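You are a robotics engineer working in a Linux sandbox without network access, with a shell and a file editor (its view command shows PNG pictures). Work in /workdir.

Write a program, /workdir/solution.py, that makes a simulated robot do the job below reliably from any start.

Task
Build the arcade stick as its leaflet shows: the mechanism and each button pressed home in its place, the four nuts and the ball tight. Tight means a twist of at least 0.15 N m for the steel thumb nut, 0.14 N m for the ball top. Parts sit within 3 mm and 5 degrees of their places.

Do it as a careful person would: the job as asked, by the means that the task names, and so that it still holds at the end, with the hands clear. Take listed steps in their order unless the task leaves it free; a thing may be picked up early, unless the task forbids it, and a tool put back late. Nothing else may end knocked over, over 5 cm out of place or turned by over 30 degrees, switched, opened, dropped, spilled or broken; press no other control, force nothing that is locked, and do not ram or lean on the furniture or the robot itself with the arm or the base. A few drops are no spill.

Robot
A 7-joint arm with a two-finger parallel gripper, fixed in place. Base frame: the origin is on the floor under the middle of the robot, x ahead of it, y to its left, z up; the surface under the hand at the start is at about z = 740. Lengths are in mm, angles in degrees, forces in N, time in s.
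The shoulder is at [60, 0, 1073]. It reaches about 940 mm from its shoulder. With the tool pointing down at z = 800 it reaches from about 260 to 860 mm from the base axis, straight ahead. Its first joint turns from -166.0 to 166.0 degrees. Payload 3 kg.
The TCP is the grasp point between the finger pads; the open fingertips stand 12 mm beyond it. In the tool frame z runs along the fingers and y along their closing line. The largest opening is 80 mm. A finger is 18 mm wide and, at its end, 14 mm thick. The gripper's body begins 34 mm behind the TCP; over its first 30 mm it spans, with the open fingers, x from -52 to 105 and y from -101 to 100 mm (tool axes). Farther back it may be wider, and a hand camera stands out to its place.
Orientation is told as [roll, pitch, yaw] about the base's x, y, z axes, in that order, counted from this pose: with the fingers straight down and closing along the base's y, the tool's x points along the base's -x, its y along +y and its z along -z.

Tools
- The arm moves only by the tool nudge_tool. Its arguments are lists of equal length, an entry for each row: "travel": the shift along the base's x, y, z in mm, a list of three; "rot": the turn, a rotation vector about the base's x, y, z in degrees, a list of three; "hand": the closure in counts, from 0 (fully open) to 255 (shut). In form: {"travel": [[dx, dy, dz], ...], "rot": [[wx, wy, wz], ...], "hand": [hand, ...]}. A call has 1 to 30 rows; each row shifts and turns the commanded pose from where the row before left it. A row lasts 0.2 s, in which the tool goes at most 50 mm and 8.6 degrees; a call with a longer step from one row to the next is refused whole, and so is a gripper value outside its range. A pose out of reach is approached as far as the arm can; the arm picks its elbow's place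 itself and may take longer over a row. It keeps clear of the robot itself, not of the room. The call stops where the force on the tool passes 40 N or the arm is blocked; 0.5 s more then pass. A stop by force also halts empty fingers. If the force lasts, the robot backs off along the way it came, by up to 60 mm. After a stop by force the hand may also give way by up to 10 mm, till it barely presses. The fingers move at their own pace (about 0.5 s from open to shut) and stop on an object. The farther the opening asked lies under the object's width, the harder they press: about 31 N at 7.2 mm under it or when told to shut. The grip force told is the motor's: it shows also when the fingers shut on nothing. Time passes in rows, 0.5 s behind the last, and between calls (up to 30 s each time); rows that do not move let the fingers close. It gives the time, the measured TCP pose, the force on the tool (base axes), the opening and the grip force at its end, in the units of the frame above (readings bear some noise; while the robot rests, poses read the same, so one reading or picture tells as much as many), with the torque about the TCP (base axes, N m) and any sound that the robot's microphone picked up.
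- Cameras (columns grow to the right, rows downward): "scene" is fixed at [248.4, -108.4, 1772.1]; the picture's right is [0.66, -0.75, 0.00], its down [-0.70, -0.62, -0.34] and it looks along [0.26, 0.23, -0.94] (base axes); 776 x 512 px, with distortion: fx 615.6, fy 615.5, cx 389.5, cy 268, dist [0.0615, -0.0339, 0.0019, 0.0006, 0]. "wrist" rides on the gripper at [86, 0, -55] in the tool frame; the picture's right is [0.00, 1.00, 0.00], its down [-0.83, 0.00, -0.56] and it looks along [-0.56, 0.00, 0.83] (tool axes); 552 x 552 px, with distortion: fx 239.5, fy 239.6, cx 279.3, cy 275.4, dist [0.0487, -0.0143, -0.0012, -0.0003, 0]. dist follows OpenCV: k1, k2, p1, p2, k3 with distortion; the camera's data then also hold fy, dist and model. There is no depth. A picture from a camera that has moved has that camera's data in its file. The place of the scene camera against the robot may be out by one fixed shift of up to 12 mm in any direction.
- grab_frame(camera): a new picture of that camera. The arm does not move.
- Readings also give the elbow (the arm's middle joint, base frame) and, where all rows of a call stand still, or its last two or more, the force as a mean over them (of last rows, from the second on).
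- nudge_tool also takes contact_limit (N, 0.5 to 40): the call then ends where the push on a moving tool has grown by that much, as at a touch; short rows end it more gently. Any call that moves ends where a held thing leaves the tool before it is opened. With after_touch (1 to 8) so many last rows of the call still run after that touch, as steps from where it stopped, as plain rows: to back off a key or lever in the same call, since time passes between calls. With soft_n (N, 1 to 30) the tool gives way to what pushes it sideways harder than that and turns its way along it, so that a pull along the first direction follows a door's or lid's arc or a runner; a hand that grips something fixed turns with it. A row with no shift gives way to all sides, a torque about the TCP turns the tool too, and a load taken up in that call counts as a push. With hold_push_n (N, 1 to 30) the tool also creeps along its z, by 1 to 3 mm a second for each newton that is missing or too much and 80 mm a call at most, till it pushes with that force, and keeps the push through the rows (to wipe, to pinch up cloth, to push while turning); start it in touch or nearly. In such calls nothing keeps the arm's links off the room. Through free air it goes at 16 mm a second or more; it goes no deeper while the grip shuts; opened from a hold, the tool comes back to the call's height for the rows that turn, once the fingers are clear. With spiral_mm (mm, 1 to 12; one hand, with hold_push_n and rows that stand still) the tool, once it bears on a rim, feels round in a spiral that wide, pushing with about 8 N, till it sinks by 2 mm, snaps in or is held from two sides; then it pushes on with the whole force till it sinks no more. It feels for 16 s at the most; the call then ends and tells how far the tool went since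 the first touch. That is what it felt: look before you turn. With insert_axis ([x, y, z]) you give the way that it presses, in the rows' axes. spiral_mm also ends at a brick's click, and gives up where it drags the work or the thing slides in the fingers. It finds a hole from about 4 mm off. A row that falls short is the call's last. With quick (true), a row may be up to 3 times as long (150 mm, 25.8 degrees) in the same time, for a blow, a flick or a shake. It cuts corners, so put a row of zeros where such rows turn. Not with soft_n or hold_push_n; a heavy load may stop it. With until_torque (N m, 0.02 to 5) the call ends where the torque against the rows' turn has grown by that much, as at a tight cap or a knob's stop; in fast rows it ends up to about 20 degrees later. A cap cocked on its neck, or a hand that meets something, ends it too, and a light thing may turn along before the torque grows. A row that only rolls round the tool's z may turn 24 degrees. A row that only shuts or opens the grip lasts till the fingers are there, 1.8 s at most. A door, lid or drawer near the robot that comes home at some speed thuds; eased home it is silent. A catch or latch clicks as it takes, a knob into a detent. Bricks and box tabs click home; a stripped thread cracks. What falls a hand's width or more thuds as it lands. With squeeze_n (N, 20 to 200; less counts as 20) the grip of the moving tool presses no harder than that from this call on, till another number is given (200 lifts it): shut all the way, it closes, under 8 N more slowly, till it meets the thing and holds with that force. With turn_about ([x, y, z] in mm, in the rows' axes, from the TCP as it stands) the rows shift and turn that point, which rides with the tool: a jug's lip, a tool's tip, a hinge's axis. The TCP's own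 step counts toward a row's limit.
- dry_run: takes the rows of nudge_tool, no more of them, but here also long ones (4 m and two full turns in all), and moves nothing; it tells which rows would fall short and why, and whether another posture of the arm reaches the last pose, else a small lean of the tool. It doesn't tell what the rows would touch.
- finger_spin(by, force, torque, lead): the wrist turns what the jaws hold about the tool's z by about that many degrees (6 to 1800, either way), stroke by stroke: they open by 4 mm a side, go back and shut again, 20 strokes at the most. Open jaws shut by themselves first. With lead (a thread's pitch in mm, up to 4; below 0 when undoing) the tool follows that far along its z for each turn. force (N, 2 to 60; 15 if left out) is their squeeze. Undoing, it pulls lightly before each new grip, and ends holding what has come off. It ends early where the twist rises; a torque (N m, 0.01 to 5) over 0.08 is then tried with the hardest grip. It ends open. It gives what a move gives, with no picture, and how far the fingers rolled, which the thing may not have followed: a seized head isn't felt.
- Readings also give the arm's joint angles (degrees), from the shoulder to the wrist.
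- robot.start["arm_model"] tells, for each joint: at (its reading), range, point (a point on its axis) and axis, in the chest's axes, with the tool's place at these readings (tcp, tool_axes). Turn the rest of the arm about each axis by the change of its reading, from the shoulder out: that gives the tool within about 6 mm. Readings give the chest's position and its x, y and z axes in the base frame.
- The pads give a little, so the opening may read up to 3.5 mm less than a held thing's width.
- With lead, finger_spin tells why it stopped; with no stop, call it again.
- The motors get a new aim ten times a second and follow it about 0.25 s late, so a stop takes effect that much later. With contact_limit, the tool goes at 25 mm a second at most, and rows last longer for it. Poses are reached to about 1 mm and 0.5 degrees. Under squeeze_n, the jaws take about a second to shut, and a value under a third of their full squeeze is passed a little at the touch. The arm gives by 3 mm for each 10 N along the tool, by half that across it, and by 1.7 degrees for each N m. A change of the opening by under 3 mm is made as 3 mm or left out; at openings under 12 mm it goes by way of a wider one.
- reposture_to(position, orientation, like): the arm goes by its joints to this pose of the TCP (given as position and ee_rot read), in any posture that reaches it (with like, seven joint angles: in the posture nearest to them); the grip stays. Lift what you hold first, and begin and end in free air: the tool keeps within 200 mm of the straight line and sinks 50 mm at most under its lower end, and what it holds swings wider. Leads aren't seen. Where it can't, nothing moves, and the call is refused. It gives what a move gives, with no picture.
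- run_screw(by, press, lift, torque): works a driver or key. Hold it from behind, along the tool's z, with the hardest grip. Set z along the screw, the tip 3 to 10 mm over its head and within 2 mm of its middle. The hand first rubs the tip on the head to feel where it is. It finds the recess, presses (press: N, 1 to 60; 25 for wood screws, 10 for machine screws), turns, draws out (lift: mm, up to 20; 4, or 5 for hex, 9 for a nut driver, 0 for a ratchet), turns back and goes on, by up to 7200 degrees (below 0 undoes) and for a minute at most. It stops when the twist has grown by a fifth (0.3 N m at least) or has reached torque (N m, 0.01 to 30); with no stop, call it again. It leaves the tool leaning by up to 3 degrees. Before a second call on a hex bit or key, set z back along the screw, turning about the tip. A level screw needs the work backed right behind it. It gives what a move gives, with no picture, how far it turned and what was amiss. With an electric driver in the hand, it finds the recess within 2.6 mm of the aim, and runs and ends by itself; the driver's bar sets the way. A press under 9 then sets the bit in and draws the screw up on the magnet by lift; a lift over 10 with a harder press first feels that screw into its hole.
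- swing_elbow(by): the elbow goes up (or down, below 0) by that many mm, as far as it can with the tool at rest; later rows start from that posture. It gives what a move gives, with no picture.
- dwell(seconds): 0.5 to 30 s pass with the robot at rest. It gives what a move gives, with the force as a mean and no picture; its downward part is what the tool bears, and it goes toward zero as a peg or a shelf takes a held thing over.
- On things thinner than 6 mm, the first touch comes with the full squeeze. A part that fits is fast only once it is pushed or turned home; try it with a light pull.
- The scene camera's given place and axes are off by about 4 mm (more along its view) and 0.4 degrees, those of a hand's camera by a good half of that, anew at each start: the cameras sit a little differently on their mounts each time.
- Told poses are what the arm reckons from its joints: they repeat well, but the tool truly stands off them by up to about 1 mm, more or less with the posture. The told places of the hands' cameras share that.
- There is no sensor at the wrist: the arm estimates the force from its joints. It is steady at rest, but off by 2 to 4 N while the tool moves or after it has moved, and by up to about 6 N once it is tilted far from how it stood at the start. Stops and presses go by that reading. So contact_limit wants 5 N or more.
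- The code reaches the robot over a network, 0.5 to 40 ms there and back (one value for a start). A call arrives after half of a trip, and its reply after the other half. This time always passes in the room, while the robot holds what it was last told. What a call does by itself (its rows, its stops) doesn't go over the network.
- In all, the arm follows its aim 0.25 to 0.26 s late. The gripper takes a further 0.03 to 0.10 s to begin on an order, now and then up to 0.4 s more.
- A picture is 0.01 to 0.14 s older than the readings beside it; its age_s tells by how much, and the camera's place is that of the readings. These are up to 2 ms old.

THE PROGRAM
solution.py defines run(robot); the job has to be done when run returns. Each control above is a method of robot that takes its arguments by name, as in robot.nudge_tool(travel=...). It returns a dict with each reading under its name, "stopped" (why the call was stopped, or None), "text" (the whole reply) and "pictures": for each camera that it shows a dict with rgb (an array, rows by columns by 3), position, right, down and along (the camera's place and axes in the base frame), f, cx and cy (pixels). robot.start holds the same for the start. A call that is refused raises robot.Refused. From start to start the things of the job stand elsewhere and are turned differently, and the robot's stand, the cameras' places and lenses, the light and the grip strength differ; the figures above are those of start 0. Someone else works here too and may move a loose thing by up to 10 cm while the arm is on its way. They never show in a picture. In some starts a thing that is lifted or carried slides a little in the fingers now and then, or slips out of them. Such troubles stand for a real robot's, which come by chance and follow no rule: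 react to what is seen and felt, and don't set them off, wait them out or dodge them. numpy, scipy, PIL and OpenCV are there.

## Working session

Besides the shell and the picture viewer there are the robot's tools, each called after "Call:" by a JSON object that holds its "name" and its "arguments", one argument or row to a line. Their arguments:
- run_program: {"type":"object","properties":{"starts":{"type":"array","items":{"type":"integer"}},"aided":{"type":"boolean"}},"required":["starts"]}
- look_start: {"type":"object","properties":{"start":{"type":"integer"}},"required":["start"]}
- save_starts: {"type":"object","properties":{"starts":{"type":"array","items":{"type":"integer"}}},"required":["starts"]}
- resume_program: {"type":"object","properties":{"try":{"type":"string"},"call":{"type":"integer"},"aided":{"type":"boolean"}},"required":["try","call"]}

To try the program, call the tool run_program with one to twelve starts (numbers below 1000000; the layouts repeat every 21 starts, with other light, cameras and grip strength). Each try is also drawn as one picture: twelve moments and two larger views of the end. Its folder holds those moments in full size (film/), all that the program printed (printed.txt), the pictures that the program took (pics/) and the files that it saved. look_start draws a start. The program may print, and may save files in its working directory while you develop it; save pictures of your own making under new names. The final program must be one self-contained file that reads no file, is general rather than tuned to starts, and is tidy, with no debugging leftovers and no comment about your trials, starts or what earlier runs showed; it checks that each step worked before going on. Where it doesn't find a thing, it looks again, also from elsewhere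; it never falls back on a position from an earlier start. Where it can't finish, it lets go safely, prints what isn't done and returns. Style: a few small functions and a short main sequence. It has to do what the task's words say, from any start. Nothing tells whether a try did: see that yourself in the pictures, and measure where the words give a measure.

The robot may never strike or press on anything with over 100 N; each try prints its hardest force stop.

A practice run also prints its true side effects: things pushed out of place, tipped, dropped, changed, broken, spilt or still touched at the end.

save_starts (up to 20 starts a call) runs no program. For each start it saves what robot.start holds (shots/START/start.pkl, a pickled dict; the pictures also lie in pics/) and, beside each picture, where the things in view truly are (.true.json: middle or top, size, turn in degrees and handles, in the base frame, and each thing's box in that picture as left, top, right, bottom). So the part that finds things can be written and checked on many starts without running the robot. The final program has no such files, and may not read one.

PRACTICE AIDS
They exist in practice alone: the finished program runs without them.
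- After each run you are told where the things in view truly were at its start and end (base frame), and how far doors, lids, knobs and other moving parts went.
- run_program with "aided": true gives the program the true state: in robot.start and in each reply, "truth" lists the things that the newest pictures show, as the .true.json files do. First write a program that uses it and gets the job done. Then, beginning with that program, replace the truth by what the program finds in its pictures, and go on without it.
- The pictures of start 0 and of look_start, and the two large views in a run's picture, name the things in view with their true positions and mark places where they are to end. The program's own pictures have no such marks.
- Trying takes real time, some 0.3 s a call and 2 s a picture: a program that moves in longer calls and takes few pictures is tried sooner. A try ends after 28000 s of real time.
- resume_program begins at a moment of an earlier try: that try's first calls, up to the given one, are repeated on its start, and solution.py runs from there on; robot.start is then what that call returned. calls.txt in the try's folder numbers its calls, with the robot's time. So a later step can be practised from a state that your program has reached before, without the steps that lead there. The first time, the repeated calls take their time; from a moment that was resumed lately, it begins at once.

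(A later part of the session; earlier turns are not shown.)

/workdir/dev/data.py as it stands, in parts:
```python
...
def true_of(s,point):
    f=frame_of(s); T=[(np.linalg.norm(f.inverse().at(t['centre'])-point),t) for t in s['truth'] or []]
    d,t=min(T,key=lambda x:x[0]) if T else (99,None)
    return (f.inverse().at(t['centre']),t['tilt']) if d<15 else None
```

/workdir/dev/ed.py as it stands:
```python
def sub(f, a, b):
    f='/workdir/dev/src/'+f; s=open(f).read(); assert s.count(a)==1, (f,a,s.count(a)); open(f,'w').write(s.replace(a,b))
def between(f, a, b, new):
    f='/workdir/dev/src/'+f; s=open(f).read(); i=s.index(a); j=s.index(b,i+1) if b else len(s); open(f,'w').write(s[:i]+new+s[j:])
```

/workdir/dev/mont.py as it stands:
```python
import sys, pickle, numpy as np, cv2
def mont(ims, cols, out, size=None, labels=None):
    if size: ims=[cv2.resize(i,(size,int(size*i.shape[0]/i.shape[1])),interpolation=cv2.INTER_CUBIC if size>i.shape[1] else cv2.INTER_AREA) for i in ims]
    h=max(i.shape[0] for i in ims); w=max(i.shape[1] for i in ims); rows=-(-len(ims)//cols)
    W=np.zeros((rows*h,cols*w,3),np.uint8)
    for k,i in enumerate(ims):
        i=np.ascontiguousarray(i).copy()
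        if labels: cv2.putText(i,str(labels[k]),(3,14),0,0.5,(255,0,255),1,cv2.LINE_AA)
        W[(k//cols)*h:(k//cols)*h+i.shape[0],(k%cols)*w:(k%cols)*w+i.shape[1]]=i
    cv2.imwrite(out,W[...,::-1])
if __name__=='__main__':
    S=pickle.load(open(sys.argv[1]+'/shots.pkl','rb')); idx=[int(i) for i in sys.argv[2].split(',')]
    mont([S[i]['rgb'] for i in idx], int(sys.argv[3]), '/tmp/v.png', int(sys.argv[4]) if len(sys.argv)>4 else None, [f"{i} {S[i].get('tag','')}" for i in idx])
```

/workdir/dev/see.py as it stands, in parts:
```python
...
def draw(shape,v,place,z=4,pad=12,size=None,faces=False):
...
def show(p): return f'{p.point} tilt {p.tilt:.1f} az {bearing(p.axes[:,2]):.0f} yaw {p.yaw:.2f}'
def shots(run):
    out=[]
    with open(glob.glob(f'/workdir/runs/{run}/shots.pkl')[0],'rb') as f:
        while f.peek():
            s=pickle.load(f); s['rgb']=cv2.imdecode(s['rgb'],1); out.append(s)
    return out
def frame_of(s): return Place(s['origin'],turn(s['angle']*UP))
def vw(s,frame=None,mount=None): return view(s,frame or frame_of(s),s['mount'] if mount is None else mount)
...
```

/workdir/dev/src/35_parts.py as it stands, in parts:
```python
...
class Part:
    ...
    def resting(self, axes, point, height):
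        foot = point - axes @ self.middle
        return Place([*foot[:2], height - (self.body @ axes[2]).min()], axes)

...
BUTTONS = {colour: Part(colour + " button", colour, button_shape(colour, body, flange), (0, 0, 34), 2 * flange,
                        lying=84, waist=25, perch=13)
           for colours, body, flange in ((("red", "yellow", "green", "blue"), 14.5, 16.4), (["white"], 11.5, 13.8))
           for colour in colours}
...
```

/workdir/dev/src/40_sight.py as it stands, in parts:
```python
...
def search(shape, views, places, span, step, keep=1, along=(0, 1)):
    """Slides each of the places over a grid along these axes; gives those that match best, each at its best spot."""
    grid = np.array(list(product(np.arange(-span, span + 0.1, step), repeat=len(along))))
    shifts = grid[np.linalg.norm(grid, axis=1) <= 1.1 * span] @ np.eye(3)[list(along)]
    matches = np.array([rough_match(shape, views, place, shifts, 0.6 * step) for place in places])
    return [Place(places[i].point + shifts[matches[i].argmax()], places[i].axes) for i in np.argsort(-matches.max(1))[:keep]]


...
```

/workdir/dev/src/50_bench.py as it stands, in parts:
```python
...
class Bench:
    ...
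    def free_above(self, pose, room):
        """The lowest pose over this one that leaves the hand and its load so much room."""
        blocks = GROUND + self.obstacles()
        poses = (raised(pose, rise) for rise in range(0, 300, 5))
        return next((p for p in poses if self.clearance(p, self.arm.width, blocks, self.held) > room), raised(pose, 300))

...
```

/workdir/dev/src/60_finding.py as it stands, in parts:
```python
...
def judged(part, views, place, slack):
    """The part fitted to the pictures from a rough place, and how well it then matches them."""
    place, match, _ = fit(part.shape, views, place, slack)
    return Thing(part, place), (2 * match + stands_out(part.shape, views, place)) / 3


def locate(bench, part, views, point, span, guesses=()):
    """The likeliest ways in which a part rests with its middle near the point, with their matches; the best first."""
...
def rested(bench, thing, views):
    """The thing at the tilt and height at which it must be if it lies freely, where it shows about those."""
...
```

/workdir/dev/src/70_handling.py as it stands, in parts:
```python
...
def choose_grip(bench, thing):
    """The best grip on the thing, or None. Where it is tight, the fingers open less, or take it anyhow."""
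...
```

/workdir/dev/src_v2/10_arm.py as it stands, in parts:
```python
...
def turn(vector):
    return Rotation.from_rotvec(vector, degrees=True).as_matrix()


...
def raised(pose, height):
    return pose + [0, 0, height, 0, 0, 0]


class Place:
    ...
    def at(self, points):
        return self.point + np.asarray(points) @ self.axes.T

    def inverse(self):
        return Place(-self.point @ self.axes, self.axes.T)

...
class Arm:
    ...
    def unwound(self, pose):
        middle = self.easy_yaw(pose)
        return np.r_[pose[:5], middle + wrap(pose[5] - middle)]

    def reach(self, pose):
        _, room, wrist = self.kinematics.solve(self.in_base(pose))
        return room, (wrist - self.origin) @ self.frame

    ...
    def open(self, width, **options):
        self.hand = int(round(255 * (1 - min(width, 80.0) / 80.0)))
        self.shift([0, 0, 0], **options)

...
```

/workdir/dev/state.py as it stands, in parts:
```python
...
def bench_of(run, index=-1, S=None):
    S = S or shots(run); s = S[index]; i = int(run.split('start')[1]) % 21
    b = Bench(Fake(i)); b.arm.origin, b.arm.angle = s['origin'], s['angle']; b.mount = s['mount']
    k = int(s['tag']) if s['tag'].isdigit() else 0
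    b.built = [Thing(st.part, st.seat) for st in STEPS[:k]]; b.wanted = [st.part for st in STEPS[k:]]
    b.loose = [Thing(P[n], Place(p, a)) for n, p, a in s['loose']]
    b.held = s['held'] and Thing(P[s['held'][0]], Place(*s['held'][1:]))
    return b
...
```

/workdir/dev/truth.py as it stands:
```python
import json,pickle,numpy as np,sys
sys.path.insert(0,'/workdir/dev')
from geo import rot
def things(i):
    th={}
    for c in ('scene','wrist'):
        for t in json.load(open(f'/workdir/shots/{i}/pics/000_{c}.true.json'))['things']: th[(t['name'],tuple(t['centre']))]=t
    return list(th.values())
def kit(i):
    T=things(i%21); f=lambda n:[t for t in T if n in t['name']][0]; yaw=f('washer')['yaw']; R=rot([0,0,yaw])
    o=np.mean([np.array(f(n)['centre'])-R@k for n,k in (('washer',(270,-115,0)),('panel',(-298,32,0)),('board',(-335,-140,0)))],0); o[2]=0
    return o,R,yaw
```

```bash
cd /workdir && cat dev/src/60_finding.py dev/src/99_dev.py dev/see.py dev/state.py dev/why.sh; ls runs | tail -30
```

```text
def showing(bench, views, point, count=3):
    """The nearest of the views that show the point."""
    blocks = bench.structure()
    views = [view for view in views if view.free[view.cells(view.project(point))]
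             and gaps(stations(point, view.camera.point, 6.0)[2:], blocks).min() > 0]
    return sorted(views, key=lambda view: np.linalg.norm(view.camera.point - point))[:count]


def colour_map(bench, views, part, covers):
    """The table from above, at the part's height: its points, how far they show the part's colour, and which of
    them are seen at all. The covers, and what they hide, are left out."""
    x, y = np.meshgrid(np.arange(-540, 640, 3.0), np.arange(FRONT, 330, 3.0))
    points = np.c_[x.ravel(), y.ravel(), x.ravel()]
    points[:, 2] = np.maximum(bench.ground(points), part.perch or 0) + min(0.55 * part.height, 30)
    total, weights = 0.0, 1e-12
    for view in views:
        cells, rays = view.cells(view.project(points)), view.camera.point - points
        weight = view.free[cells] / np.square(rays).sum(1) ** 1.5
        weight *= points[:, 1] - rays[:, 1] * points[:, 2] / rays[:, 2] > FRONT
        for cover in covers:
            for height in (MAT, cover[4]):
                weight *= beside(points + rays * (height - points[:, 2:]) / rays[:, 2:], [cover])[0] > 2
        total, weights = total + weight * view.shades[(*cells, SHADES.index(part.colour))], weights + weight
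    known = (weights > 1e-9) & ((np.abs(points[:, 0]) > 250) | (points[:, 1] < 180))
    return points.reshape(*x.shape, 3), np.float32(known * total / weights).reshape(x.shape), np.float32(known).reshape(x.shape)


def blobs(bench, views, part, covers):
    """The points at which there is a patch of the part's colour and size, the clearest first."""
    points, shade, known = colour_map(bench, views, part, covers)
    size = np.clip(0.5 * part.radius, 6, 60 if part is PANEL else 14) / 3
    inner, outer = (cv2.GaussianBlur(shade, (0, 0), blur) / (cv2.GaussianBlur(known, (0, 0), blur) + 0.2)
                    for blur in (size, 2.2 * size))
    response = inner - outer
    peaks = (response == cv2.dilate(response, np.ones((9, 9)))) & (response > 0.03)
    return (point for point in points[peaks][np.argsort(-response[peaks])] if showing(bench, views, point))


def turned_ball(views, place):
    """The ball's place, turned by its dark hole or the flat in its outline. It is upright if neither shows."""
    ways = np.array([turn(137.508 * k * UP) @ [np.sqrt(1 - z * z), 0, z] for k, z in enumerate(np.linspace(-1, 1, 2000))])
    votes = np.zeros(len(ways))
    for view in views:
        centre = fit(BALL.shape, [view], place, (2, 2, 2), (2.0, 1.0))[0].at([0, 0, 15.5])
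        towards, near = unit(view.camera.point - centre), 17.5 / np.linalg.norm(view.camera.point - centre)
        outward = turn(np.arange(0, 360, 5)[:, None] * towards) @ unit(np.cross(towards, [1, 0, 0]))
        tangents, outward = np.cross(towards, outward), np.sqrt(1 - near ** 2) * outward + near * towards
        found, normals, clearness = view.find_edges(centre + 17.5 * outward, tangents, 2.5)
        whole, inside = view.project(centre + 17.5 * outward), view.project(centre + 16.5 * outward)
        dent = np.nan_to_num(clearness) * ((found - whole) * normals).sum(1) / ((inside - whole) * normals).sum(1)
        closeness = np.maximum(ways @ outward.T, 0.1)
        nearest = closeness.max(1, keepdims=True)
        cut = np.maximum(0, 17.5 - 17.5 * np.cos(np.maximum(0, 0.483 - np.arccos(nearest))) * nearest / closeness)
        votes += (cut * (2 * np.clip(dent - np.median(dent), -0.3, 2.5) - cut)).sum(1)
        facing, red = ways @ towards > 0.35, view.image[view.cells(view.project(centre + 15.5 * ways))][:, 0]
        votes += facing * 15 * np.clip(3 - 6 * red / np.median(red[facing]), -0.5, 1.5)
    log('   ball votes', round(votes.max(), 1))
    axis = -ways[votes > 0.9 * votes.max()].mean(0) if votes.max() > 5 else UP
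    return Place(place.at([0, 0, 15.5]) - 15.5 * unit(axis), Rotation.align_vectors(unit(axis), UP)[0].as_matrix())


def supports(bench, part, point):
    """The heights on which a part may rest there."""
    return {bench.ground(point, margin)[0] for margin in (-8, 8)} | ({part.perch} - {None})


def judged(part, views, place, slack):
    """The part fitted to the pictures from a rough place, and how well it then matches them."""
    place, match, _ = fit(part.shape, views, place, slack)
    return Thing(part, place), (2 * match + stands_out(part.shape, views, place)) / 3


def locate(bench, part, views, point, span, guesses=()):
    """The likeliest ways in which a part rests with its middle near the point, with their matches; the best first."""
    places = [part.resting(axes, point, height) for axes in part.rests for height in supports(bench, part, point)]
    step, fits = max(2.0, span / 7), []
    for place in search(part.shape, views, [*places, *guesses], span, step, 4):
        if step > 3:
            turned = [place.moved(np.r_[0, 0, 0, 0, 0, angle], place.at(part.middle)) for angle in (-6, -3, 0, 3, 6)]
            place, = search(part.shape, views, turned, 1.5 * step, step / 4)
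        fits.append(judged(part, views, place, (4, 4, 1.5, 2, 2, 4)))
    return sorted(fits, key=lambda result: -result[1])


def propped(thing, views):
    """The thing at any height and tilt near its own, as where it has fallen on something, and its match."""
    part, place = thing
    for step in (12, 12, 6, 3):
        turned = [place.moved(np.r_[0, 0, 0, turns], place.at(part.middle)) for turns in product((-step, 0, step), repeat=3)]
        place, = search(part.shape, views, turned, step, step / 4, along=(0, 1, 2))
    return judged(part, views, place, (3, 3, 3, 4, 4, 4))


def overlap(one, other):
    """Whether two things would take up the same room."""
    return any(beside(a.place.at([a.part.middle]), b.part.blocks(b.place)).min() < 3 for a, b in ((one, other), (other, one)))


def sort_out(bench, views, parts, covers, leads):
    """Finds the parts in the views, following up so many false leads; where several would fit in one place, the best match has it."""
    missing, found = Counter(parts), []
    for part in missing:
        alike = sum(number for other, number in missing.items() if other.colour == part.colour)
        alike += sum(thing.part.colour == part.colour for thing in bench.built)
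        for point in islice(blobs(bench, views, part, covers), alike + leads):
            found.append(locate(bench, part, showing(bench, views, point), point, 8 + 0.45 * part.radius)[0])
    things, taken = [], [thing for thing in bench.built if not thing.part.yaws]
    for thing, match in sorted(found, key=lambda result: -result[1]):
        FOUND.append((thing, match))
        if match > 0.64 and missing[thing.part] and not any(overlap(thing, other) for other in things + taken):
            missing[thing.part] -= 1
            things.append(thing)
    return things


def stock_in(bench, views, closely):
    """The wanted parts in the views. Unless it is looking closely, it passes over the open case and the loose panel."""
    panels = sort_out(bench, views, [part for part in bench.wanted if part is PANEL], [block(0, 0, 130, 85, RIM)], 3)
    covers = [block(0, 0, 130, 85, RIM), *[PANEL.blocks(thing.place)[0] for thing in panels]] if PANEL in bench.wanted else []
    others = [part for part in bench.wanted if part is not PANEL]
    return panels + sort_out(bench, views, others, [] if closely else covers, 12 if closely else 3)


def take_stock(bench, closely=False):
    """Looks the table over for all parts that are still wanted; from more sides, and closer, if some don't show."""
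    views = [view for x, y in ((-290, -50), (0, -30), (330, 0)) for view in bench.look_round(np.array([x, y, 80.0]), 150)]
    bench.loose = stock_in(bench, views, False)
    log('stock', len(bench.loose), 'missing', [p.name for p in Counter(bench.wanted) - Counter(t.part for t in bench.loose)])
    if closely or len(bench.loose) < len(bench.wanted):
        for x, y in ((430, -110), (400, 110), (140, 70), (-140, 70), (-380, 80), (-380, -130), (-120, -130), (150, -130)):
            with suppress(OutOfReach):
                views += bench.look_round(np.array([x, y, 50.0]), 130, skew=40)
        bench.loose = stock_in(bench, views, True)
        log('stock2', len(bench.loose), 'missing', [p.name for p in Counter(bench.wanted) - Counter(t.part for t in bench.loose)])


def rested(bench, thing, views):
    """The thing at the tilt and height at which it must be if it lies freely, where it shows about those."""
    part, place = thing
    tilt = min({Place([0, 0, 0], axes).tilt for axes in part.rests}, key=lambda rest: abs(rest - place.tilt))
    if part is BALL:
        place = turned_ball(views, place)
    elif abs(tilt - place.tilt) < (2 if part.yaws else 6):
        place = fit(part.shape, views, place.tilted_to(tilt, place.at(part.middle)), (2, 2, 2, 0, 0, 3), (1.2, 1.0))[0]
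    gap = min((place.at(part.body)[:, 2].min() - h for h in supports(bench, part, place.at(part.middle))), key=abs)
    if abs(gap) < 2.5:
        place = Place(-gap * UP) @ place
    if part.reversible and place.tilt > 120:
        place = place @ Place(part.height * UP, turn([180, 0, 0]))
    return Thing(part, place)


def examine(bench, thing, doubt):
    """The loose thing as it shows from close by, or None. With more doubt, it is seen from other sides."""
    part, point = thing.part, thing.place.at(thing.part.middle)
    turns = (0, 90, 180, 270) if part is BALL else (0, 180)
    views = bench.look_round(point, 58 + 0.55 * part.radius, thing, turns, skew=15 * doubt)
    fits = locate(bench, part, views, point, 12, [thing.place])
    seen, match = fits[0]
    if match < part.sure + 0.1:
        askew = [propped(other, views) for other, _ in fits[:3]]
        seen, match = max([(seen, match), *[(other, value - 0.04) for other, value in askew]], key=lambda result: result[1])
    log('  examine', part.name, round(fits[0][1], 2), round(match, 2), len(views), show(seen.place), seen.place.at(part.middle) - point)
    if match < part.sure - 0.04 * min(doubt, 3):
        return None
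    seen = rested(bench, seen, views)
    bench.loose = [seen if other is thing else other for other in bench.loose]
    return seen


FOUND = []
np.set_printoptions(precision=1, suppress=True, linewidth=170)
def show(p): return f'{p.point} T{p.tilt:.1f} az{bearing(p.axes[:,2]):.0f} yaw{p.yaw:.1f}'
def extra(a):
    return ' | '.join(l[:70] for l in a.reply['text'].split('\n') if l.split(':')[0] not in ('t','position','ee_rot','contact_force','moment','width','finger_force','joint angles','elbow','chest position','chest axes','stops so far') and not l.startswith('joints allow') and 'mean' not in l)
def log(*a):
    with open('log.txt', 'a') as f: print(*a, file=f)
def note_held(bench, what, match, old, new):
    part, truth = bench.held.part, ''
    if getattr(bench.robot, 'truth', None):
        want = (bench.arm.table @ tool_place(bench.arm.pose) @ bench.held.place).at([0, 0, part.height / 2])
        t = min(bench.robot.truth, key=lambda t: np.linalg.norm(t['centre'] - want))
        if np.linalg.norm(t['centre'] - want) < 25:
            truth = f"true {(t['centre'] - want) @ bench.arm.frame @ tool_axes(bench.arm.pose)} T{t['tilt']}/{(tool_place(bench.arm.pose) @ bench.held.place).tilt:.0f}"
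    log('   ' + what, round(match, 2), new.at(part.middle) - old.at(part.middle), np.degrees(Rotation.from_matrix(new.axes @ old.axes.T).as_rotvec()), 'w', bench.arm.width, truth)
"""offline helpers on top of the built sources"""
import glob,pickle,sys,time
sys.path.insert(0,'/workdir/dev')
for _f in sorted(glob.glob('/workdir/dev/src/*.py')): exec(compile(open(_f).read(),_f,'exec'))
from mont import mont
import truth as TR
np.set_printoptions(precision=2,suppress=True,linewidth=170)
def load(run): return pickle.load(open(glob.glob(f'/workdir/runs/{run}*/shots.pkl')[0],'rb'))
KIT0=Place([585,170,740],turn([0,0,-90]))
def kitframe(i):
    o,R,yaw=TR.kit(i); return Place([o[0],o[1],740],R)
NOM=Place([86,0,-55],np.array([[0,1,0],[-.8266,0,-.5628],[-.5628,0,.8266]]).T)
def view(pic,frame=KIT0,mount=np.zeros(6)):
    if 'pose' in pic:
        tool=frame.inverse()@Place(pic['origin'],turn(pic['angle']*UP))@tool_place(pic['pose'])
    else:
        tool=View(pic,frame).camera@NOM.inverse()
    v=View(pic,frame,mount,(tool,pic.get('width',80))); v.tool=tool; v.rgb=pic['rgb']; return v
def draw(shape,v,place,z=4,pad=12,size=None,faces=False):
    e=shape.edges_from(v.eye(place),400); uv=v.project(place.at(e[:,:3])); ok=v.free[v.cells(uv)]>0
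    g=uv[(uv>0).all(1)&(uv<v.size).all(1)]
    if not len(g): return v.rgb[::2,::2].copy()
    c=(g.min(0)+g.max(0))/2; h=(g.max(0)-g.min(0)).max()/2+pad
    if size: z=size/(2*h)
    M=np.array([[z,0,z*(h-c[0])],[0,z,z*(h-c[1])]]); im=cv2.warpAffine(v.rgb,M,(int(2*h*z+.5),)*2,flags=cv2.INTER_CUBIC)
    for p,o in zip(uv,ok): cv2.circle(im,tuple(np.round(((p-c+h)*z)*16).astype(int)),16,(255,0,255) if o else (0,255,255),-1,cv2.LINE_AA,4)
    return im
def show(p): return f'{p.point} tilt {p.tilt:.1f} az {bearing(p.axes[:,2]):.0f} yaw {p.yaw:.2f}'
def shots(run):
    out=[]
    with open(glob.glob(f'/workdir/runs/{run}/shots.pkl')[0],'rb') as f:
        while f.peek():
            s=pickle.load(f); s['rgb']=cv2.imdecode(s['rgb'],1); out.append(s)
    return out
def frame_of(s): return Place(s['origin'],turn(s['angle']*UP))
def vw(s,frame=None,mount=None): return view(s,frame or frame_of(s),s['mount'] if mount is None else mount)
class Fake:
    def __init__(s,i): s.start=pickle.load(open(f'/workdir/shots/{i}/start.pkl','rb'))
def bench_at(i):
    b=Bench(Fake(i)); k=kitframe(i); b.arm.origin,b.arm.angle=k.point,k.yaw; return b
"""bench_of(run, index): the bench as it was at a shot (exec after see.py, data.py)"""
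def bench_of(run, index=-1, S=None):
    S = S or shots(run); s = S[index]; i = int(run.split('start')[1]) % 21
    b = Bench(Fake(i)); b.arm.origin, b.arm.angle = s['origin'], s['angle']; b.mount = s['mount']
    k = int(s['tag']) if s['tag'].isdigit() else 0
    b.built = [Thing(st.part, st.seat) for st in STEPS[:k]]; b.wanted = [st.part for st in STEPS[k:]]
    b.loose = [Thing(P[n], Place(p, a)) for n, p, a in s['loose']]
    b.held = s['held'] and Thing(P[s['held'][0]], Place(*s['held'][1:]))
    return b
def log(*a): print(*a)
#!/bin/bash
# usage: why.sh RUN  -> troubles of all starts of a run
cd /workdir; for d in runs/$1_start*; do echo "== $d $(grep '^step' $d/log.txt | tail -1 | cut -c1-80)"; grep -E '^step|TROUBLE|NOT HOME|missing \[.+\]|pop|crack|thud' $d/log.txt | awk '/^step/{s=$2;next}{print s": "$0}' | cut -c1-${2:-130} | awk '{k=$0; gsub(/[-0-9. ]+/,"",k); if(k!=p)print; p=k}' | head -${3:-12}; done
027_start17
027_start18
027_start2
027_start7
027_start8
027_start9
028_start14
029_start14
030_start14
031_start1
031_start11
031_start12
031_start17
031_start23
031_start24
031_start25
031_start26
031_start27
031_start30
031_start34
031_start37
032_start1
033_start1
034_start1
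035_start1
036_start1
037_start23
038_start23
039_start23
040_start1
```

```bash
cd /workdir && cat dev/data.py | head -40; dev/why.sh 031 150 14; grep -n -A40 '^step 9' runs/031_start11/log.txt | cut -c1-220 | head -70
```

```text
"""takes(run): for each grip: part, place, the shots that belong to it (exec after see.py)"""
P={s.part.name:s.part for s in STEPS}
def takes(run):
    S=shots(run); out=[]
    for i,s in enumerate(S):
        if s['held'] and not S[i-1]['held']:
            part=P[s['held'][0]]; c=[Place(p,a) for n,p,a in S[i-1]['loose'] if n==part.name]
            place=min(c,key=lambda p:np.linalg.norm(p.point-s['pose'][:3])); n=4 if part is BALL else 2
            j=i+1
            while j<len(S) and S[j]['held']: j+=1
            out.append(dict(run=run,part=part,place=place,exam=S[i-1-n:i-1],poised=S[i-1],taken=s,held=S[i+1:j],after=S[j:j+2]))
    return out
def runs(n): return [d.split('/')[-1]+'/..' [:0] for d in sorted(glob.glob(f'/workdir/runs/{n}_start*'))]
def true_of(s,point):
    f=frame_of(s); T=[(np.linalg.norm(f.inverse().at(t['centre'])-point),t) for t in s['truth'] or []]
    d,t=min(T,key=lambda x:x[0]) if T else (99,None)
    return (f.inverse().at(t['centre']),t['tilt']) if d<15 else None
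== runs/031_start1 step 4 thumb nut call 612 t 2179.3 wall 23:25:30 cpu 70
0:   TROUBLE a move was stopped: stopped in row 5: the held thing left the tool; the commanded pose is now the measured one [-175.  -118.2  145.1    0
3:   TROUBLE the thumb nut did not get tight [-115.5  -71.1   81.3    0.     0.1  231.3]  31.7
4:   TROUBLE the thumb nut did not come up [122.4 -71.   98.8   0.2  -0.1 135.1] stopped in row 4: the held thing left the tool; the commanded pose is
== runs/031_start11 step 11 yellow button call 1005 t 2783.5 wall 23:34:05 cpu 83
4:   TROUBLE the thumb nut did not get tight [116.1 -71.3  82.1   0.    0.3  -8.5]  31.9
8:   TROUBLE a move was stopped: stopped in row 8: the held thing left the tool; the commanded pose is now the measured one [125.7 -33.8 111.3  -0.3  
11:   TROUBLE there is no way to take the yellow button upright [286.5 109.7 127.1   0.1  -0.3 198.7]  0.0
11:   TROUBLE a pose was out of reach [289.8 124.  251.4   1.6   9.7 141.6] out of reach, approached as far as the arm can: row 2 (row 2: the arm  44.
== runs/031_start12 step 3 thumb nut call 143 t 265.6 wall 22:53:26 cpu 42
3:   TROUBLE the thumb nut did not get tight [-115.7  -70.8   81.7    0.2   -0.2   84.4]  32.0
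3:   TROUBLE the thumb nut did not go into its seat [-114.2  -73.    90.9   -0.2   -0.3  179.3] stopped in row 3: the force on the tool changed by as 
3:   TROUBLE the fingers did not get round the part [-115.7  -70.8   99.9    0.2   -0.2  154. ] stopped in row 4: the force on the tool changed by as 
3: stock 14 missing ['thumb nut']
3:   TROUBLE the thumb nut did not go into its seat [-116.3  -70.7   90.9    0.3    0.3  209.8] stopped in row 3: the force on the tool changed by as 
== runs/031_start17 step 17 ball top call 919 t 2157.3 wall 23:21:22 cpu 82
17:    ~ nudge_tool ['heard: pop']
== runs/031_start23 step 17 ball top call 913 t 2277.6 wall 23:24:18 cpu 95
5:   TROUBLE the thumb nut is no longer there [ -62.7 -127.6   47.2    0.1  -23.9   89.8]  31.8
17:    ~ nudge_tool ['heard: pop']
17:   TROUBLE the ball top did not go home [-70.4  -3.9 149.6   0.4   0.3  27.3]  0.0
== runs/031_start24 step 4 thumb nut call 701 t 2476.3 wall 23:30:56 cpu 41
3:   TROUBLE the thumb nut did not get tight [-115.6  -70.9   81.8    0.1   -0.3   16.1]  31.9
4:   NOT HOME
4:   TROUBLE the thumb nut did not come up [116.4 -70.4  98.2   0.    0.  134.9] stopped in row 4: the held thing left the tool; the commanded pose is
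== runs/031_start25 step 4 thumb nut call 250 t 655.6 wall 23:01:30 cpu 47
4:   TROUBLE the thumb nut did not get tight [116.1 -71.1  82.    0.    0.1  50.7]  32.1
4:   NOT HOME
4:   TROUBLE a move was stopped: stopped in row 2: the held thing left the tool; the commanded pose is now the measured one [112.5 -78.1 106.    0.2  
4:   TROUBLE the thumb nut did not come up [116.6 -77.4  98.9   0.    0.  119.7] stopped in row 4: the held thing left the tool; the commanded pose is
4:   TROUBLE a move was stopped: stopped in row 1: the held thing left the tool; the commanded pose is now the measured one [119.3 -70.7  99.6   0.2  
== runs/031_start26 step 17 ball top call 871 t 2174.0 wall 23:22:37 cpu 68
17:    ~ nudge_tool ['heard: pop']
== runs/031_start27 step 17 ball top call 891 t 2064.7 wall 23:20:04 cpu 89
14:   TROUBLE the white button has slipped out [ 380.4 -159.8   56.1   -0.    60.1    0.1]  0.0
17:   TROUBLE the ball top has slid in the fingers [-69.8  -4.1 132.2   0.2   0.3 150.2]  32.5
17:    ~ nudge_tool ['heard: pop']
== runs/031_start30 step 17 ball top call 846 t 1952.2 wall 23:19:19 cpu 75
16:    ~ nudge_tool ['heard: pop']
16:    push [-69.4  -4.8  79. ] [-0.1, 1.6, 2.0] the tool went since the first touch: [-2.2, -2.0, -24.0] | heard: pop | stopped in row 8: it sank and
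17:   TROUBLE the mechanism does not stay in its clips [-70.7  -4.2 150.3   0.   -0.3  14.1]  0.0
== runs/031_start34 step 17 ball top call 950 t 2734.1 wall 23:33:58 cpu 80
3:   TROUBLE the thumb nut did not get tight [-115.5  -71.2   82.3   -0.1   -0.1   74.9]  31.9
17:    ~ nudge_tool ['heard: pop']
== runs/031_start37 step 4 thumb nut call 315 t 795.1 wall 23:03:27 cpu 47
3:   TROUBLE the thumb nut did not get tight [-115.2  -72.1   81.9    0.     0.    11. ]  31.8
4:   NOT HOME
4:   TROUBLE the thumb nut did not go into its seat [113.9 -69.6  90.2   0.3   0.2 134.4] stopped in row 3: the force on the tool changed by as much a
209:step 9 yellow button call 947 t 2692.0 wall 23:33:02 cpu 77
210-  examine yellow button 0.91 0.91 2 [ 174.3 -102.4   11.6] T0.5 az-16 yaw-0.1 [ 0.5 -0.2  1. ]
211-  take yellow button [ 174.5 -102.4   10.7] T0.0 az164 yaw-0.1 (array([ 174.5, -102.4,   44.7,   -0. ,    0. ,  135. ]), 45, -106)
212-   poised 0.9 1
213-   held 0.82  0.85 [-1.2 -0.5  1.3] [0.1 0.8 0.3] w 31.0 true [ 0.3 -0.2  0.2] T0/0
214-   lowered 11.8 [0.1 0.2] [-2.6, 2.5, 1.9] False
215-   ~ nudge_tool ['heard: snap']
216-   push [ 82.3 -25.8  87.3] [-6.1, -5.6, 20.9] heard: snap
217-  at seat 0.87 [0.  0.3 0.3] 0.7 -0.0
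218-step 10 red button call 978 t 2740.1 wall 23:33:36 cpu 81
219-  examine red button 0.87 0.87 2 [184.7 -42.2  11.1] T0.9 az-111 yaw-0.1 [-0.3 -0.9 -0.5]
220-  take red button [184.5 -42.6  10.7] T0.0 az-111 yaw-0.1 (array([184.5, -42.6,  44.7,  -0. ,   0. , 165. ]), 45, -106)
221-   poised 0.85 1
222-   held 0.81  0.81 [-0.2 -0.3  0.6] [-0.2  0.9 -0.2] w 31.6 true [ 0.7 -0.5 -0.4] T0/0
223-   lowered 11.7 [-0.6  0.4] [-1.5, 2.5, 1.9] False
224-   ~ nudge_tool ['heard: snap']
225-   push [ 6.  10.  87.7] [-5.9, -6.5, 21.2] heard: snap
226-  at seat 0.87 [ 0.4  0.1 -0. ] 1.3 -0.0
227-step 11 yellow button call 1005 t 2783.5 wall 23:34:05 cpu 83
228-  examine yellow button 0.8 0.8 2 [322.1 225.6  11.2] T82.9 az-135 yaw-136.1 [-0.7  1.  -0.8]
229-  take yellow button [321.7 226.3  13.3] T84.0 az-133 yaw-134.6 None
230-  TROUBLE there is no way to take the yellow button upright [286.5 109.7 127.1   0.1  -0.3 198.7]  0.0
231-  examine yellow button 0.8 0.8 2 [321.6 226.8  11.4] T82.4 az-133 yaw-134.3 [-0.1  0.6 -1.3]
232-  take yellow button [321.6 226.9  13.3] T84.0 az-133 yaw-134.1 None
233-  TROUBLE there is no way to take the yellow button upright [286.2 110.5 127.8   0.   -0.1  18.8]  6.1
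234-  examine yellow button 0.81 0.81 2 [321.5 226.3  11.7] T83.1 az-133 yaw-134.3 [-0.2 -0.5 -1.2]
235-  take yellow button [321.5 226.5  13.3] T84.0 az-133 yaw-133.9 None
236-  TROUBLE there is no way to take the yellow button upright [286.  111.7 128.    0.1   0.1 199. ]  11.9
237-  examine yellow button 0.81 0.81 2 [320.8 226.5  11.9] T83.5 az-132 yaw-133.3 [-0.3 -0.3 -1.1]
238-  take yellow button [320.7 226.7  13.3] T84.0 az-131 yaw-132.7 None
239-  TROUBLE there is no way to take the yellow button upright [285.7 111.3 128.7   0.1  -0.1  18.9]  18.0
240-  examine yellow button 0.81 0.81 2 [321.2 227.2  11.3] T83.4 az-132 yaw-132.7 [ 0.5  0.6 -1.7]
241-  take yellow button [321.2 227.5  13.3] T84.0 az-131 yaw-132.4 None
242-  TROUBLE there is no way to take the yellow button upright [285.1 110.9 127.8   0.1   0.1 198.7]  24.1
243-  examine yellow button 0.81 0.81 2 [320.7 226.7  11.9] T83.0 az-131 yaw-132.4 [-0.6 -0.6 -1. ]
244-  take yellow button [320.8 226.9  13.3] T84.0 az-132 yaw-132.6 None
245-  TROUBLE there is no way to take the yellow button upright [286.2 111.5 127.5   0.1   0.   18.6]  29.9
246-  examine yellow button 0.81 0.81 2 [293.6 226.4  11.2] T81.8 az-46 yaw-45.1 [ 4.9  0.2 -1.2]
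247-  take yellow button [293.9 226.7  13.3] T84.0 az-47 yaw-45.5 (array([310.8, 208.5,  21.8,   8. ,  43.9, -46.1]), 45, 32)
248-  TROUBLE a pose was out of reach [289.8 124.  251.4   1.6   9.7 141.6] out of reach, approached as far as the arm can: row 2 (row 2: the arm  44.9
249-FAILED Traceback (most recent call last):
```

```bash
cd /workdir && cat > /tmp/a.py <<'EOF'
exec(open('/workdir/dev/see.py').read()); exec(open('/workdir/dev/data.py').read()); exec(open('/workdir/dev/state.py').read())
S=shots('031_start11')
f=frame_of(S[-1])
print(f.point,f.yaw)
last=None
for i,s in enumerate(S):
    ys=[(np.round(f.inverse().at(t['centre'])).tolist(),t['tilt']) for t in s['truth'] or [] if 'yellow' in t['name'] and f.inverse().at(t['centre'])[0]>250]
    if ys and ys!=last: print(i,s['tag'],s['call'],ys); last=ys
for t in TR.things(11): print(t['name'], np.round(f.inverse().at(t['centre'])), t.get('tilt'))
EOF
python3 /tmp/a.py; sed -n 180,208p runs/031_start11/log.txt | cut -c1-200; tail -30 runs/031_start11/log.txt | cut -c1-250
```

```text
[398.13 568.61 740.  ] -45.728211390832215
encoder board [-332. -143.   29.] 0
control panel [-298.   30.   37.] 0
shaft sleeve [407. 123.  31.] 0
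dust washer [ 272. -110.   24.] 0
joystick mechanism [-214. -138.   35.] 94
ball top [ 234. -182.   27.] 0
steel thumb nut [ -81. -144.   16.] 0
steel thumb nut [  -3. -145.   16.] 0
steel thumb nut [  37. -136.   16.] 0
steel thumb nut [  73. -128.   16.] 0
arcade button [325.  -3.  30.] 0
arcade button [308. 212.  17.] 180
arcade button [388.  65.  30.] 0
arcade button [261.  -3.  30.] 0
arcade button [286. -57.  28.] 0
arcade button [ 175. -102.   28.] 0
   wring 0.3 0.17 = 0.13 42.9
   spin [-117.    70.1   84.5] fingers rolled: 42.0 | strokes: 2 | stopped: the twist at the wrist rose to the torque asked for
   wring 0.28 0.23 = 0.05 43.1
   wring 0.41 0.19 = 0.22 42.8
  at seat 0.96 [-1.2 -0.9 -0.4] 0.3 0.0
step 7 green button call 841 t 2521.3 wall 23:31:18 cpu 61
  follow 0.84 [-1.5 -0.9 -0.2] -0.55
  examine green button 0.83 0.83 2 [260.1  -3.1  12.6] T0.2 az-121 yaw-0.0 [0.  4.  0.3]
  take green button [260.1  -3.2  13. ] T0.0 az-121 yaw0.0 (array([260.1,  -3.2,  47. ,  -0. ,  -0. , 120. ]), 45, -106)
   poised 0.74 1
   held 0.79  0.81 [-0.7 -0.5  1.2] [-0.   0.7  0.3] w 31.6 true [ 0.8 -0.9  0.3] T1/1
   lowered 11.9 [0.  0.4] [-1.6, 3.2, 2.4] False
   ~ nudge_tool ['heard: snap']
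   push [  5.4 -30.   87.4] [-6.2, -5.3, 22.3] heard: snap
  at seat 0.87 [ 0.  -0.2  0.1] 0.7 0.0
step 8 red button call 882 t 2581.8 wall 23:31:55 cpu 64
  examine red button 0.91 0.91 2 [286.3 -56.3  11.2] T0.9 az-136 yaw0.0 [1.  4.8 0.8]
  take red button [286.1 -56.5  10.7] T0.0 az-136 yaw-0.0 (array([286.1, -56.5,  44.7,  -0. ,  -0. , 105. ]), 45, -106)
   poised 0.83 1
  TROUBLE a move was stopped: stopped in row 8: the held thing left the tool; the commanded pose is now the measured one [125.7 -33.8 111.3  -0.3   0.  125. ] stopped in row 8: the held thing left the
stock 10 missing []
  examine red button 0.86 0.86 2 [324.8  -2.   12.6] T1.0 az-145 yaw0.1 [-0.3  0.3  0.3]
  take red button [324.5  -2.2  13. ] T0.0 az35 yaw0.0 (array([324.5,  -2.2,  47. ,   0. ,   0. , 120. ]), 45, -106)
   poised 0.79 1
   held 0.78  0.8 [-1.1 -0.4  0.4] [0.1 0.6 0.2] w 31.9 true [ 0.  -0.6 -1. ] T1/1
   lowered 11.9 [0.1 0. ] [-1.5, 1.0, 1.9] False
   ~ nudge_tool ['heard: snap']
   push [ 44.7 -21.4  87.6] [-7.6, -5.1, 21.8] heard: snap
  at seat 0.84 [ 0.3 -0.   0.1] 0.8 0.0
step 11 yellow button call 1005 t 2783.5 wall 23:34:05 cpu 83
  examine yellow button 0.8 0.8 2 [322.1 225.6  11.2] T82.9 az-135 yaw-136.1 [-0.7  1.  -0.8]
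  take yellow button [321.7 226.3  13.3] T84.0 az-133 yaw-134.6 None
  TROUBLE there is no way to take the yellow button upright [286.5 109.7 127.1   0.1  -0.3 198.7]  0.0
  examine yellow button 0.8 0.8 2 [321.6 226.8  11.4] T82.4 az-133 yaw-134.3 [-0.1  0.6 -1.3]
  take yellow button [321.6 226.9  13.3] T84.0 az-133 yaw-134.1 None
  TROUBLE there is no way to take the yellow button upright [286.2 110.5 127.8   0.   -0.1  18.8]  6.1
  examine yellow button 0.81 0.81 2 [321.5 226.3  11.7] T83.1 az-133 yaw-134.3 [-0.2 -0.5 -1.2]
  take yellow button [321.5 226.5  13.3] T84.0 az-133 yaw-133.9 None
  TROUBLE there is no way to take the yellow button upright [286.  111.7 128.    0.1   0.1 199. ]  11.9
  examine yellow button 0.81 0.81 2 [320.8 226.5  11.9] T83.5 az-132 yaw-133.3 [-0.3 -0.3 -1.1]
  take yellow button [320.7 226.7  13.3] T84.0 az-131 yaw-132.7 None
  TROUBLE there is no way to take the yellow button upright [285.7 111.3 128.7   0.1  -0.1  18.9]  18.0
  examine yellow button 0.81 0.81 2 [321.2 227.2  11.3] T83.4 az-132 yaw-132.7 [ 0.5  0.6 -1.7]
  take yellow button [321.2 227.5  13.3] T84.0 az-131 yaw-132.4 None
  TROUBLE there is no way to take the yellow button upright [285.1 110.9 127.8   0.1   0.1 198.7]  24.1
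  examine yellow button 0.81 0.81 2 [320.7 226.7  11.9] T83.0 az-131 yaw-132.4 [-0.6 -0.6 -1. ]
  take yellow button [320.8 226.9  13.3] T84.0 az-132 yaw-132.6 None
  TROUBLE there is no way to take the yellow button upright [286.2 111.5 127.5   0.1   0.   18.6]  29.9
  examine yellow button 0.81 0.81 2 [293.6 226.4  11.2] T81.8 az-46 yaw-45.1 [ 4.9  0.2 -1.2]
  take yellow button [293.9 226.7  13.3] T84.0 az-47 yaw-45.5 (array([310.8, 208.5,  21.8,   8. ,  43.9, -46.1]), 45, 32)
  TROUBLE a pose was out of reach [289.8 124.  251.4   1.6   9.7 141.6] out of reach, approached as far as the arm can: row 2 (row 2: the arm  44.9
FAILED Traceback (most recent call last):
  File "solution.py", line 1592, in run
    build_in(bench, step)
    ~~~~~~~~^^^^^^^^^^^^^
  File "solution.py", line 1525, in build_in
    raise Failed(f"the {step.part.name} could not be built in")
<run_path>.Failed: the yellow button could not be built in
 [289.8 124.  251.4   1.6   9.7 141.6] out of reach, approached as far as the arm can: row 2 (row 2: the arm 
```

```bash
cd /workdir && cat dev/mont.py; cat > /tmp/a.py <<'EOF'
exec(open('/workdir/dev/see.py').read()); exec(open('/workdir/dev/data.py').read()); exec(open('/workdir/dev/state.py').read())
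S=shots('031_start11')
f=frame_of(S[-1])
idx=[i for i,s in enumerate(S) if s['tag']=='11']
print(idx)
for i in idx[:6]:
    s=S[i]; print(i,s['pose'], true_of(s,np.array([308,212,17.])))
b=bench_of('031_start11',idx[0],S)
part=BUTTONS['yellow']
views=[vw(S[i]) for i in idx[:2]]
point=np.array([308,212,17.])
for th,m in locate(b,part,views,point,12): print(show(th.place),m)
up=part.resting(turn([180,0,0]),point,0)
th,m=judged(part,views,up,(4,4,1.5,2,2,4)); print('upside',show(th.place),m)
best=locate(b,part,views,point,12)[0][0]
ims=[draw(part.shape,v,p,size=380) for p in (best.place,th.place) for v in views]
cv2.imwrite('/tmp/v.png',np.vstack([np.hstack([i[:380,:380] for i in ims[:2]]+[cv2.resize(views[0].rgb,(380,380))]),np.hstack([i[:380,:380] for i in ims[2:]]+[cv2.resize(views[1].rgb,(380,380))])])[...,::-1])
EOF
python3 /tmp/a.py
```

```text
import sys, pickle, numpy as np, cv2
def mont(ims, cols, out, size=None, labels=None):
    if size: ims=[cv2.resize(i,(size,int(size*i.shape[0]/i.shape[1])),interpolation=cv2.INTER_CUBIC if size>i.shape[1] else cv2.INTER_AREA) for i in ims]
    h=max(i.shape[0] for i in ims); w=max(i.shape[1] for i in ims); rows=-(-len(ims)//cols)
    W=np.zeros((rows*h,cols*w,3),np.uint8)
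    for k,i in enumerate(ims):
        i=np.ascontiguousarray(i).copy()
        if labels: cv2.putText(i,str(labels[k]),(3,14),0,0.5,(255,0,255),1,cv2.LINE_AA)
        W[(k//cols)*h:(k//cols)*h+i.shape[0],(k%cols)*w:(k%cols)*w+i.shape[1]]=i
    cv2.imwrite(out,W[...,::-1])
if __name__=='__main__':
    S=pickle.load(open(sys.argv[1]+'/shots.pkl','rb')); idx=[int(i) for i in sys.argv[2].split(',')]
    mont([S[i]['rgb'] for i in idx], int(sys.argv[3]), '/tmp/v.png', int(sys.argv[4]) if len(sys.argv)>4 else None, [f"{i} {S[i].get('tag','')}" for i in idx])
[121, 122, 123, 124, 125, 126, 127, 128, 129, 130, 131, 132, 133, 134]
121 [286.98 109.27 126.8    0.     0.1   18.73] (array([308.09, 212.01,  17.  ]), 180)
122 [286.55 109.69 127.1    0.1   -0.3  198.73] (array([308.09, 212.01,  17.  ]), 180)
123 [286.45 111.88 129.3   -0.3    0.1  198.73] (array([308.09, 212.01,  17.  ]), 180)
124 [286.18 110.46 127.8    0.    -0.1   18.83] (array([308.09, 212.01,  17.  ]), 180)
125 [285.46 111.3  128.6    0.1    0.3   18.83] (array([308.09, 212.01,  17.  ]), 180)
126 [285.95 111.66 128.     0.1    0.1  199.03] (array([308.09, 212.01,  17.  ]), 180)
[322.11 225.58  11.2 ] tilt 82.8 az -135 yaw -136.60 0.7951903487558005
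[293.39 226.37  10.73] tilt 82.1 az -46 yaw -45.08 0.7870360429491647
[295.88 228.06  11.5 ] tilt 83.4 az -56 yaw -56.58 0.7864812711220877
[287.72 217.99  12.62] tilt 83.8 az -23 yaw -22.03 0.7532981097048451
upside [307.32 211.47  34.32] tilt 179.4 az 24 yaw 0.10 0.835660109657237
```

View /tmp/v.png

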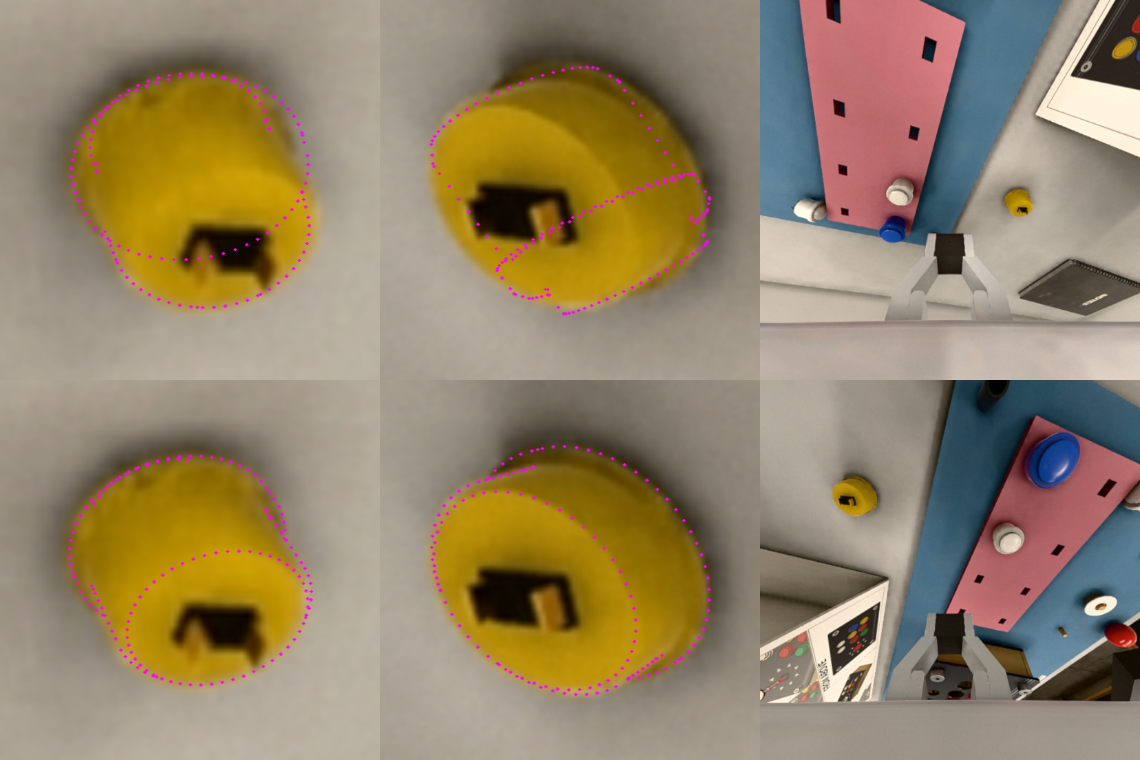

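```bash
cd /workdir && cat > /tmp/p.py <<'EOF'
exec(open('/workdir/dev/ed.py').read())
sub('60_finding.py', '''    step, fits = max(2.0, span / 7), []
    for place in search(part.shape, views, [*places, *guesses], span, step, 4):
''','''    step, fits = max(2.0, span / 7), []
    places = search(part.shape, views, [*places, *guesses], span, step, None)
    best_by_tilt = {round(place.tilt / 20): place for place in places[::-1]}
    for place in dict.fromkeys([*places[:3], *best_by_tilt.values()]):
''')
EOF
python3 /tmp/p.py; cat > /tmp/a.py <<'EOF'
exec(open('/workdir/dev/see.py').read()); exec(open('/workdir/dev/data.py').read()); exec(open('/workdir/dev/state.py').read())
S=shots('031_start11')
idx=[i for i,s in enumerate(S) if s['tag']=='11']
b=bench_of('031_start11',idx[0],S)
part=BUTTONS['yellow']
views=[vw(S[i]) for i in idx[:2]]
point=np.array([308,212,17.])
fits=locate(b,part,views,point,12)
for th,m in fits: print(show(th.place),m)
th=rested(b,fits[0][0],views); b.loose=[t for t in b.loose if t.part is not part]+[th]
t=time.time(); g=choose_grip(b,th); print(g,time.time()-t)
print(b.arm.reach(b.arm.unwound(g.pose)), b.free_above(g.pose,10), b.arm.reach(b.arm.unwound(b.free_above(g.pose,10))))
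for dz in (70,100,130,160,200,230): print(dz,b.arm.reach(b.arm.unwound(raised(g.pose,dz)))[0])
EOF
python3 /tmp/a.py; tail -12 runs/031_start11/calls.log | cut -c1-220
```

```text
[307.32 211.47  34.32] tilt 179.4 az 24 yaw 0.10 0.835660109657237
[322.11 225.58  11.2 ] tilt 82.8 az -135 yaw -136.60 0.7951903487558005
[293.39 226.37  10.73] tilt 82.1 az -46 yaw -45.08 0.7870360429491647
[307.61 209.41  -5.1 ] tilt 0.2 az 42 yaw -0.11 0.7717038585606457
[287.72 217.99  12.62] tilt 83.8 az -23 yaw -22.03 0.7532981097048451
None 6.30167031288147
1045 2883.8 nudge 7 {'contact_limit': 15} [286.5 111.5 153.2] [0.1, 0.0, -27.1] w 36.0 F [-1.6 -0.7  3.5] M [-0.14, -0.14, -0.04] 
1046 2886.8 nudge 1  [285.  110.7 127.3] [-0.3, -0.1, -26.6] w 36.0 F [-1.5  0.3  2.7] M [-0.15, -0.15, 0.26] 
1048 2891.8 repos 0  [286.1 110.7 127.4] [0.1, 0.1, 153.1] w 36.0 F [-2.1  0.   3.1] M [-0.09, -0.02, 0.17] 
1050 2893.6 nudge 1 {'squeeze_n': 200} [286.1 110.8 127.4] [0.1, 0.1, 153.1] w 44.9 F [-2.2  0.   3. ] M [-0.11, -0.04, 0.16] 
1051 2897.1 nudge 30  [290.5 128.8 262.3] [1.6, 8.4, 105.7] w 44.9 F [-3.5 -0.8  1.5] M [-0.12, -0.23, 0.22] 
1052 2897.9 nudge 17  [291.1 128.1 262.4] [1.6, 8.4, 104.7] w 44.9 F [-3.5 -0.1  1.6] M [-0.08, -0.24, 0.19] 
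1053 2898.8 nudge 27  [289.8 126.5 260. ] [1.5, 8.9, 102.0] w 44.9 F [-3.6 -0.7  2.7] M [-0.06, -0.37, 0.27] 
1054 2899.8 nudge 27  [290.4 125.5 256.9] [1.6, 8.8, 100.3] w 44.9 F [-3.4 -0.8  2.6] M [-0.03, -0.32, 0.21] 
1055 2900.7 nudge 27  [290.5 124.7 253.7] [1.5, 9.6, 97.9] w 44.9 F [-2.4  0.5  2.1] M [-0.11, -0.1, 0.31] 
1056 2901.7 nudge 27  [289.8 124.  251.4] [1.6, 9.7, 96.1] w 44.9 F [-1.9 -0.1  2.9] M [0.03, -0.03, 0.26] 
1057 2902.6 nudge 1 {'squeeze_n': 200} [290.  123.7 251.2] [1.6, 9.7, 96.1] w 51.0 F [-1.6 -0.2  2.7] M [0.04, 0.0, 0.28] 
1058 2904.0 nudge 7 {'contact_limit': 15} [290.1 121.7 261.4] [1.6, 9.7, 96.1] w 51.0 F [-1.4 -1.6  1.9] M [0.08, -0.16, 0.04] Traceback (most recent call last):
  File "/tmp/a.py", line 12, in <module>
    print(b.arm.reach(b.arm.unwound(g.pose)), b.free_above(g.pose,10), b.arm.reach(b.arm.unwound(b.free_above(g.pose,10))))
                                    ^^^^^^
AttributeError: 'NoneType' object has no attribute 'pose'
```

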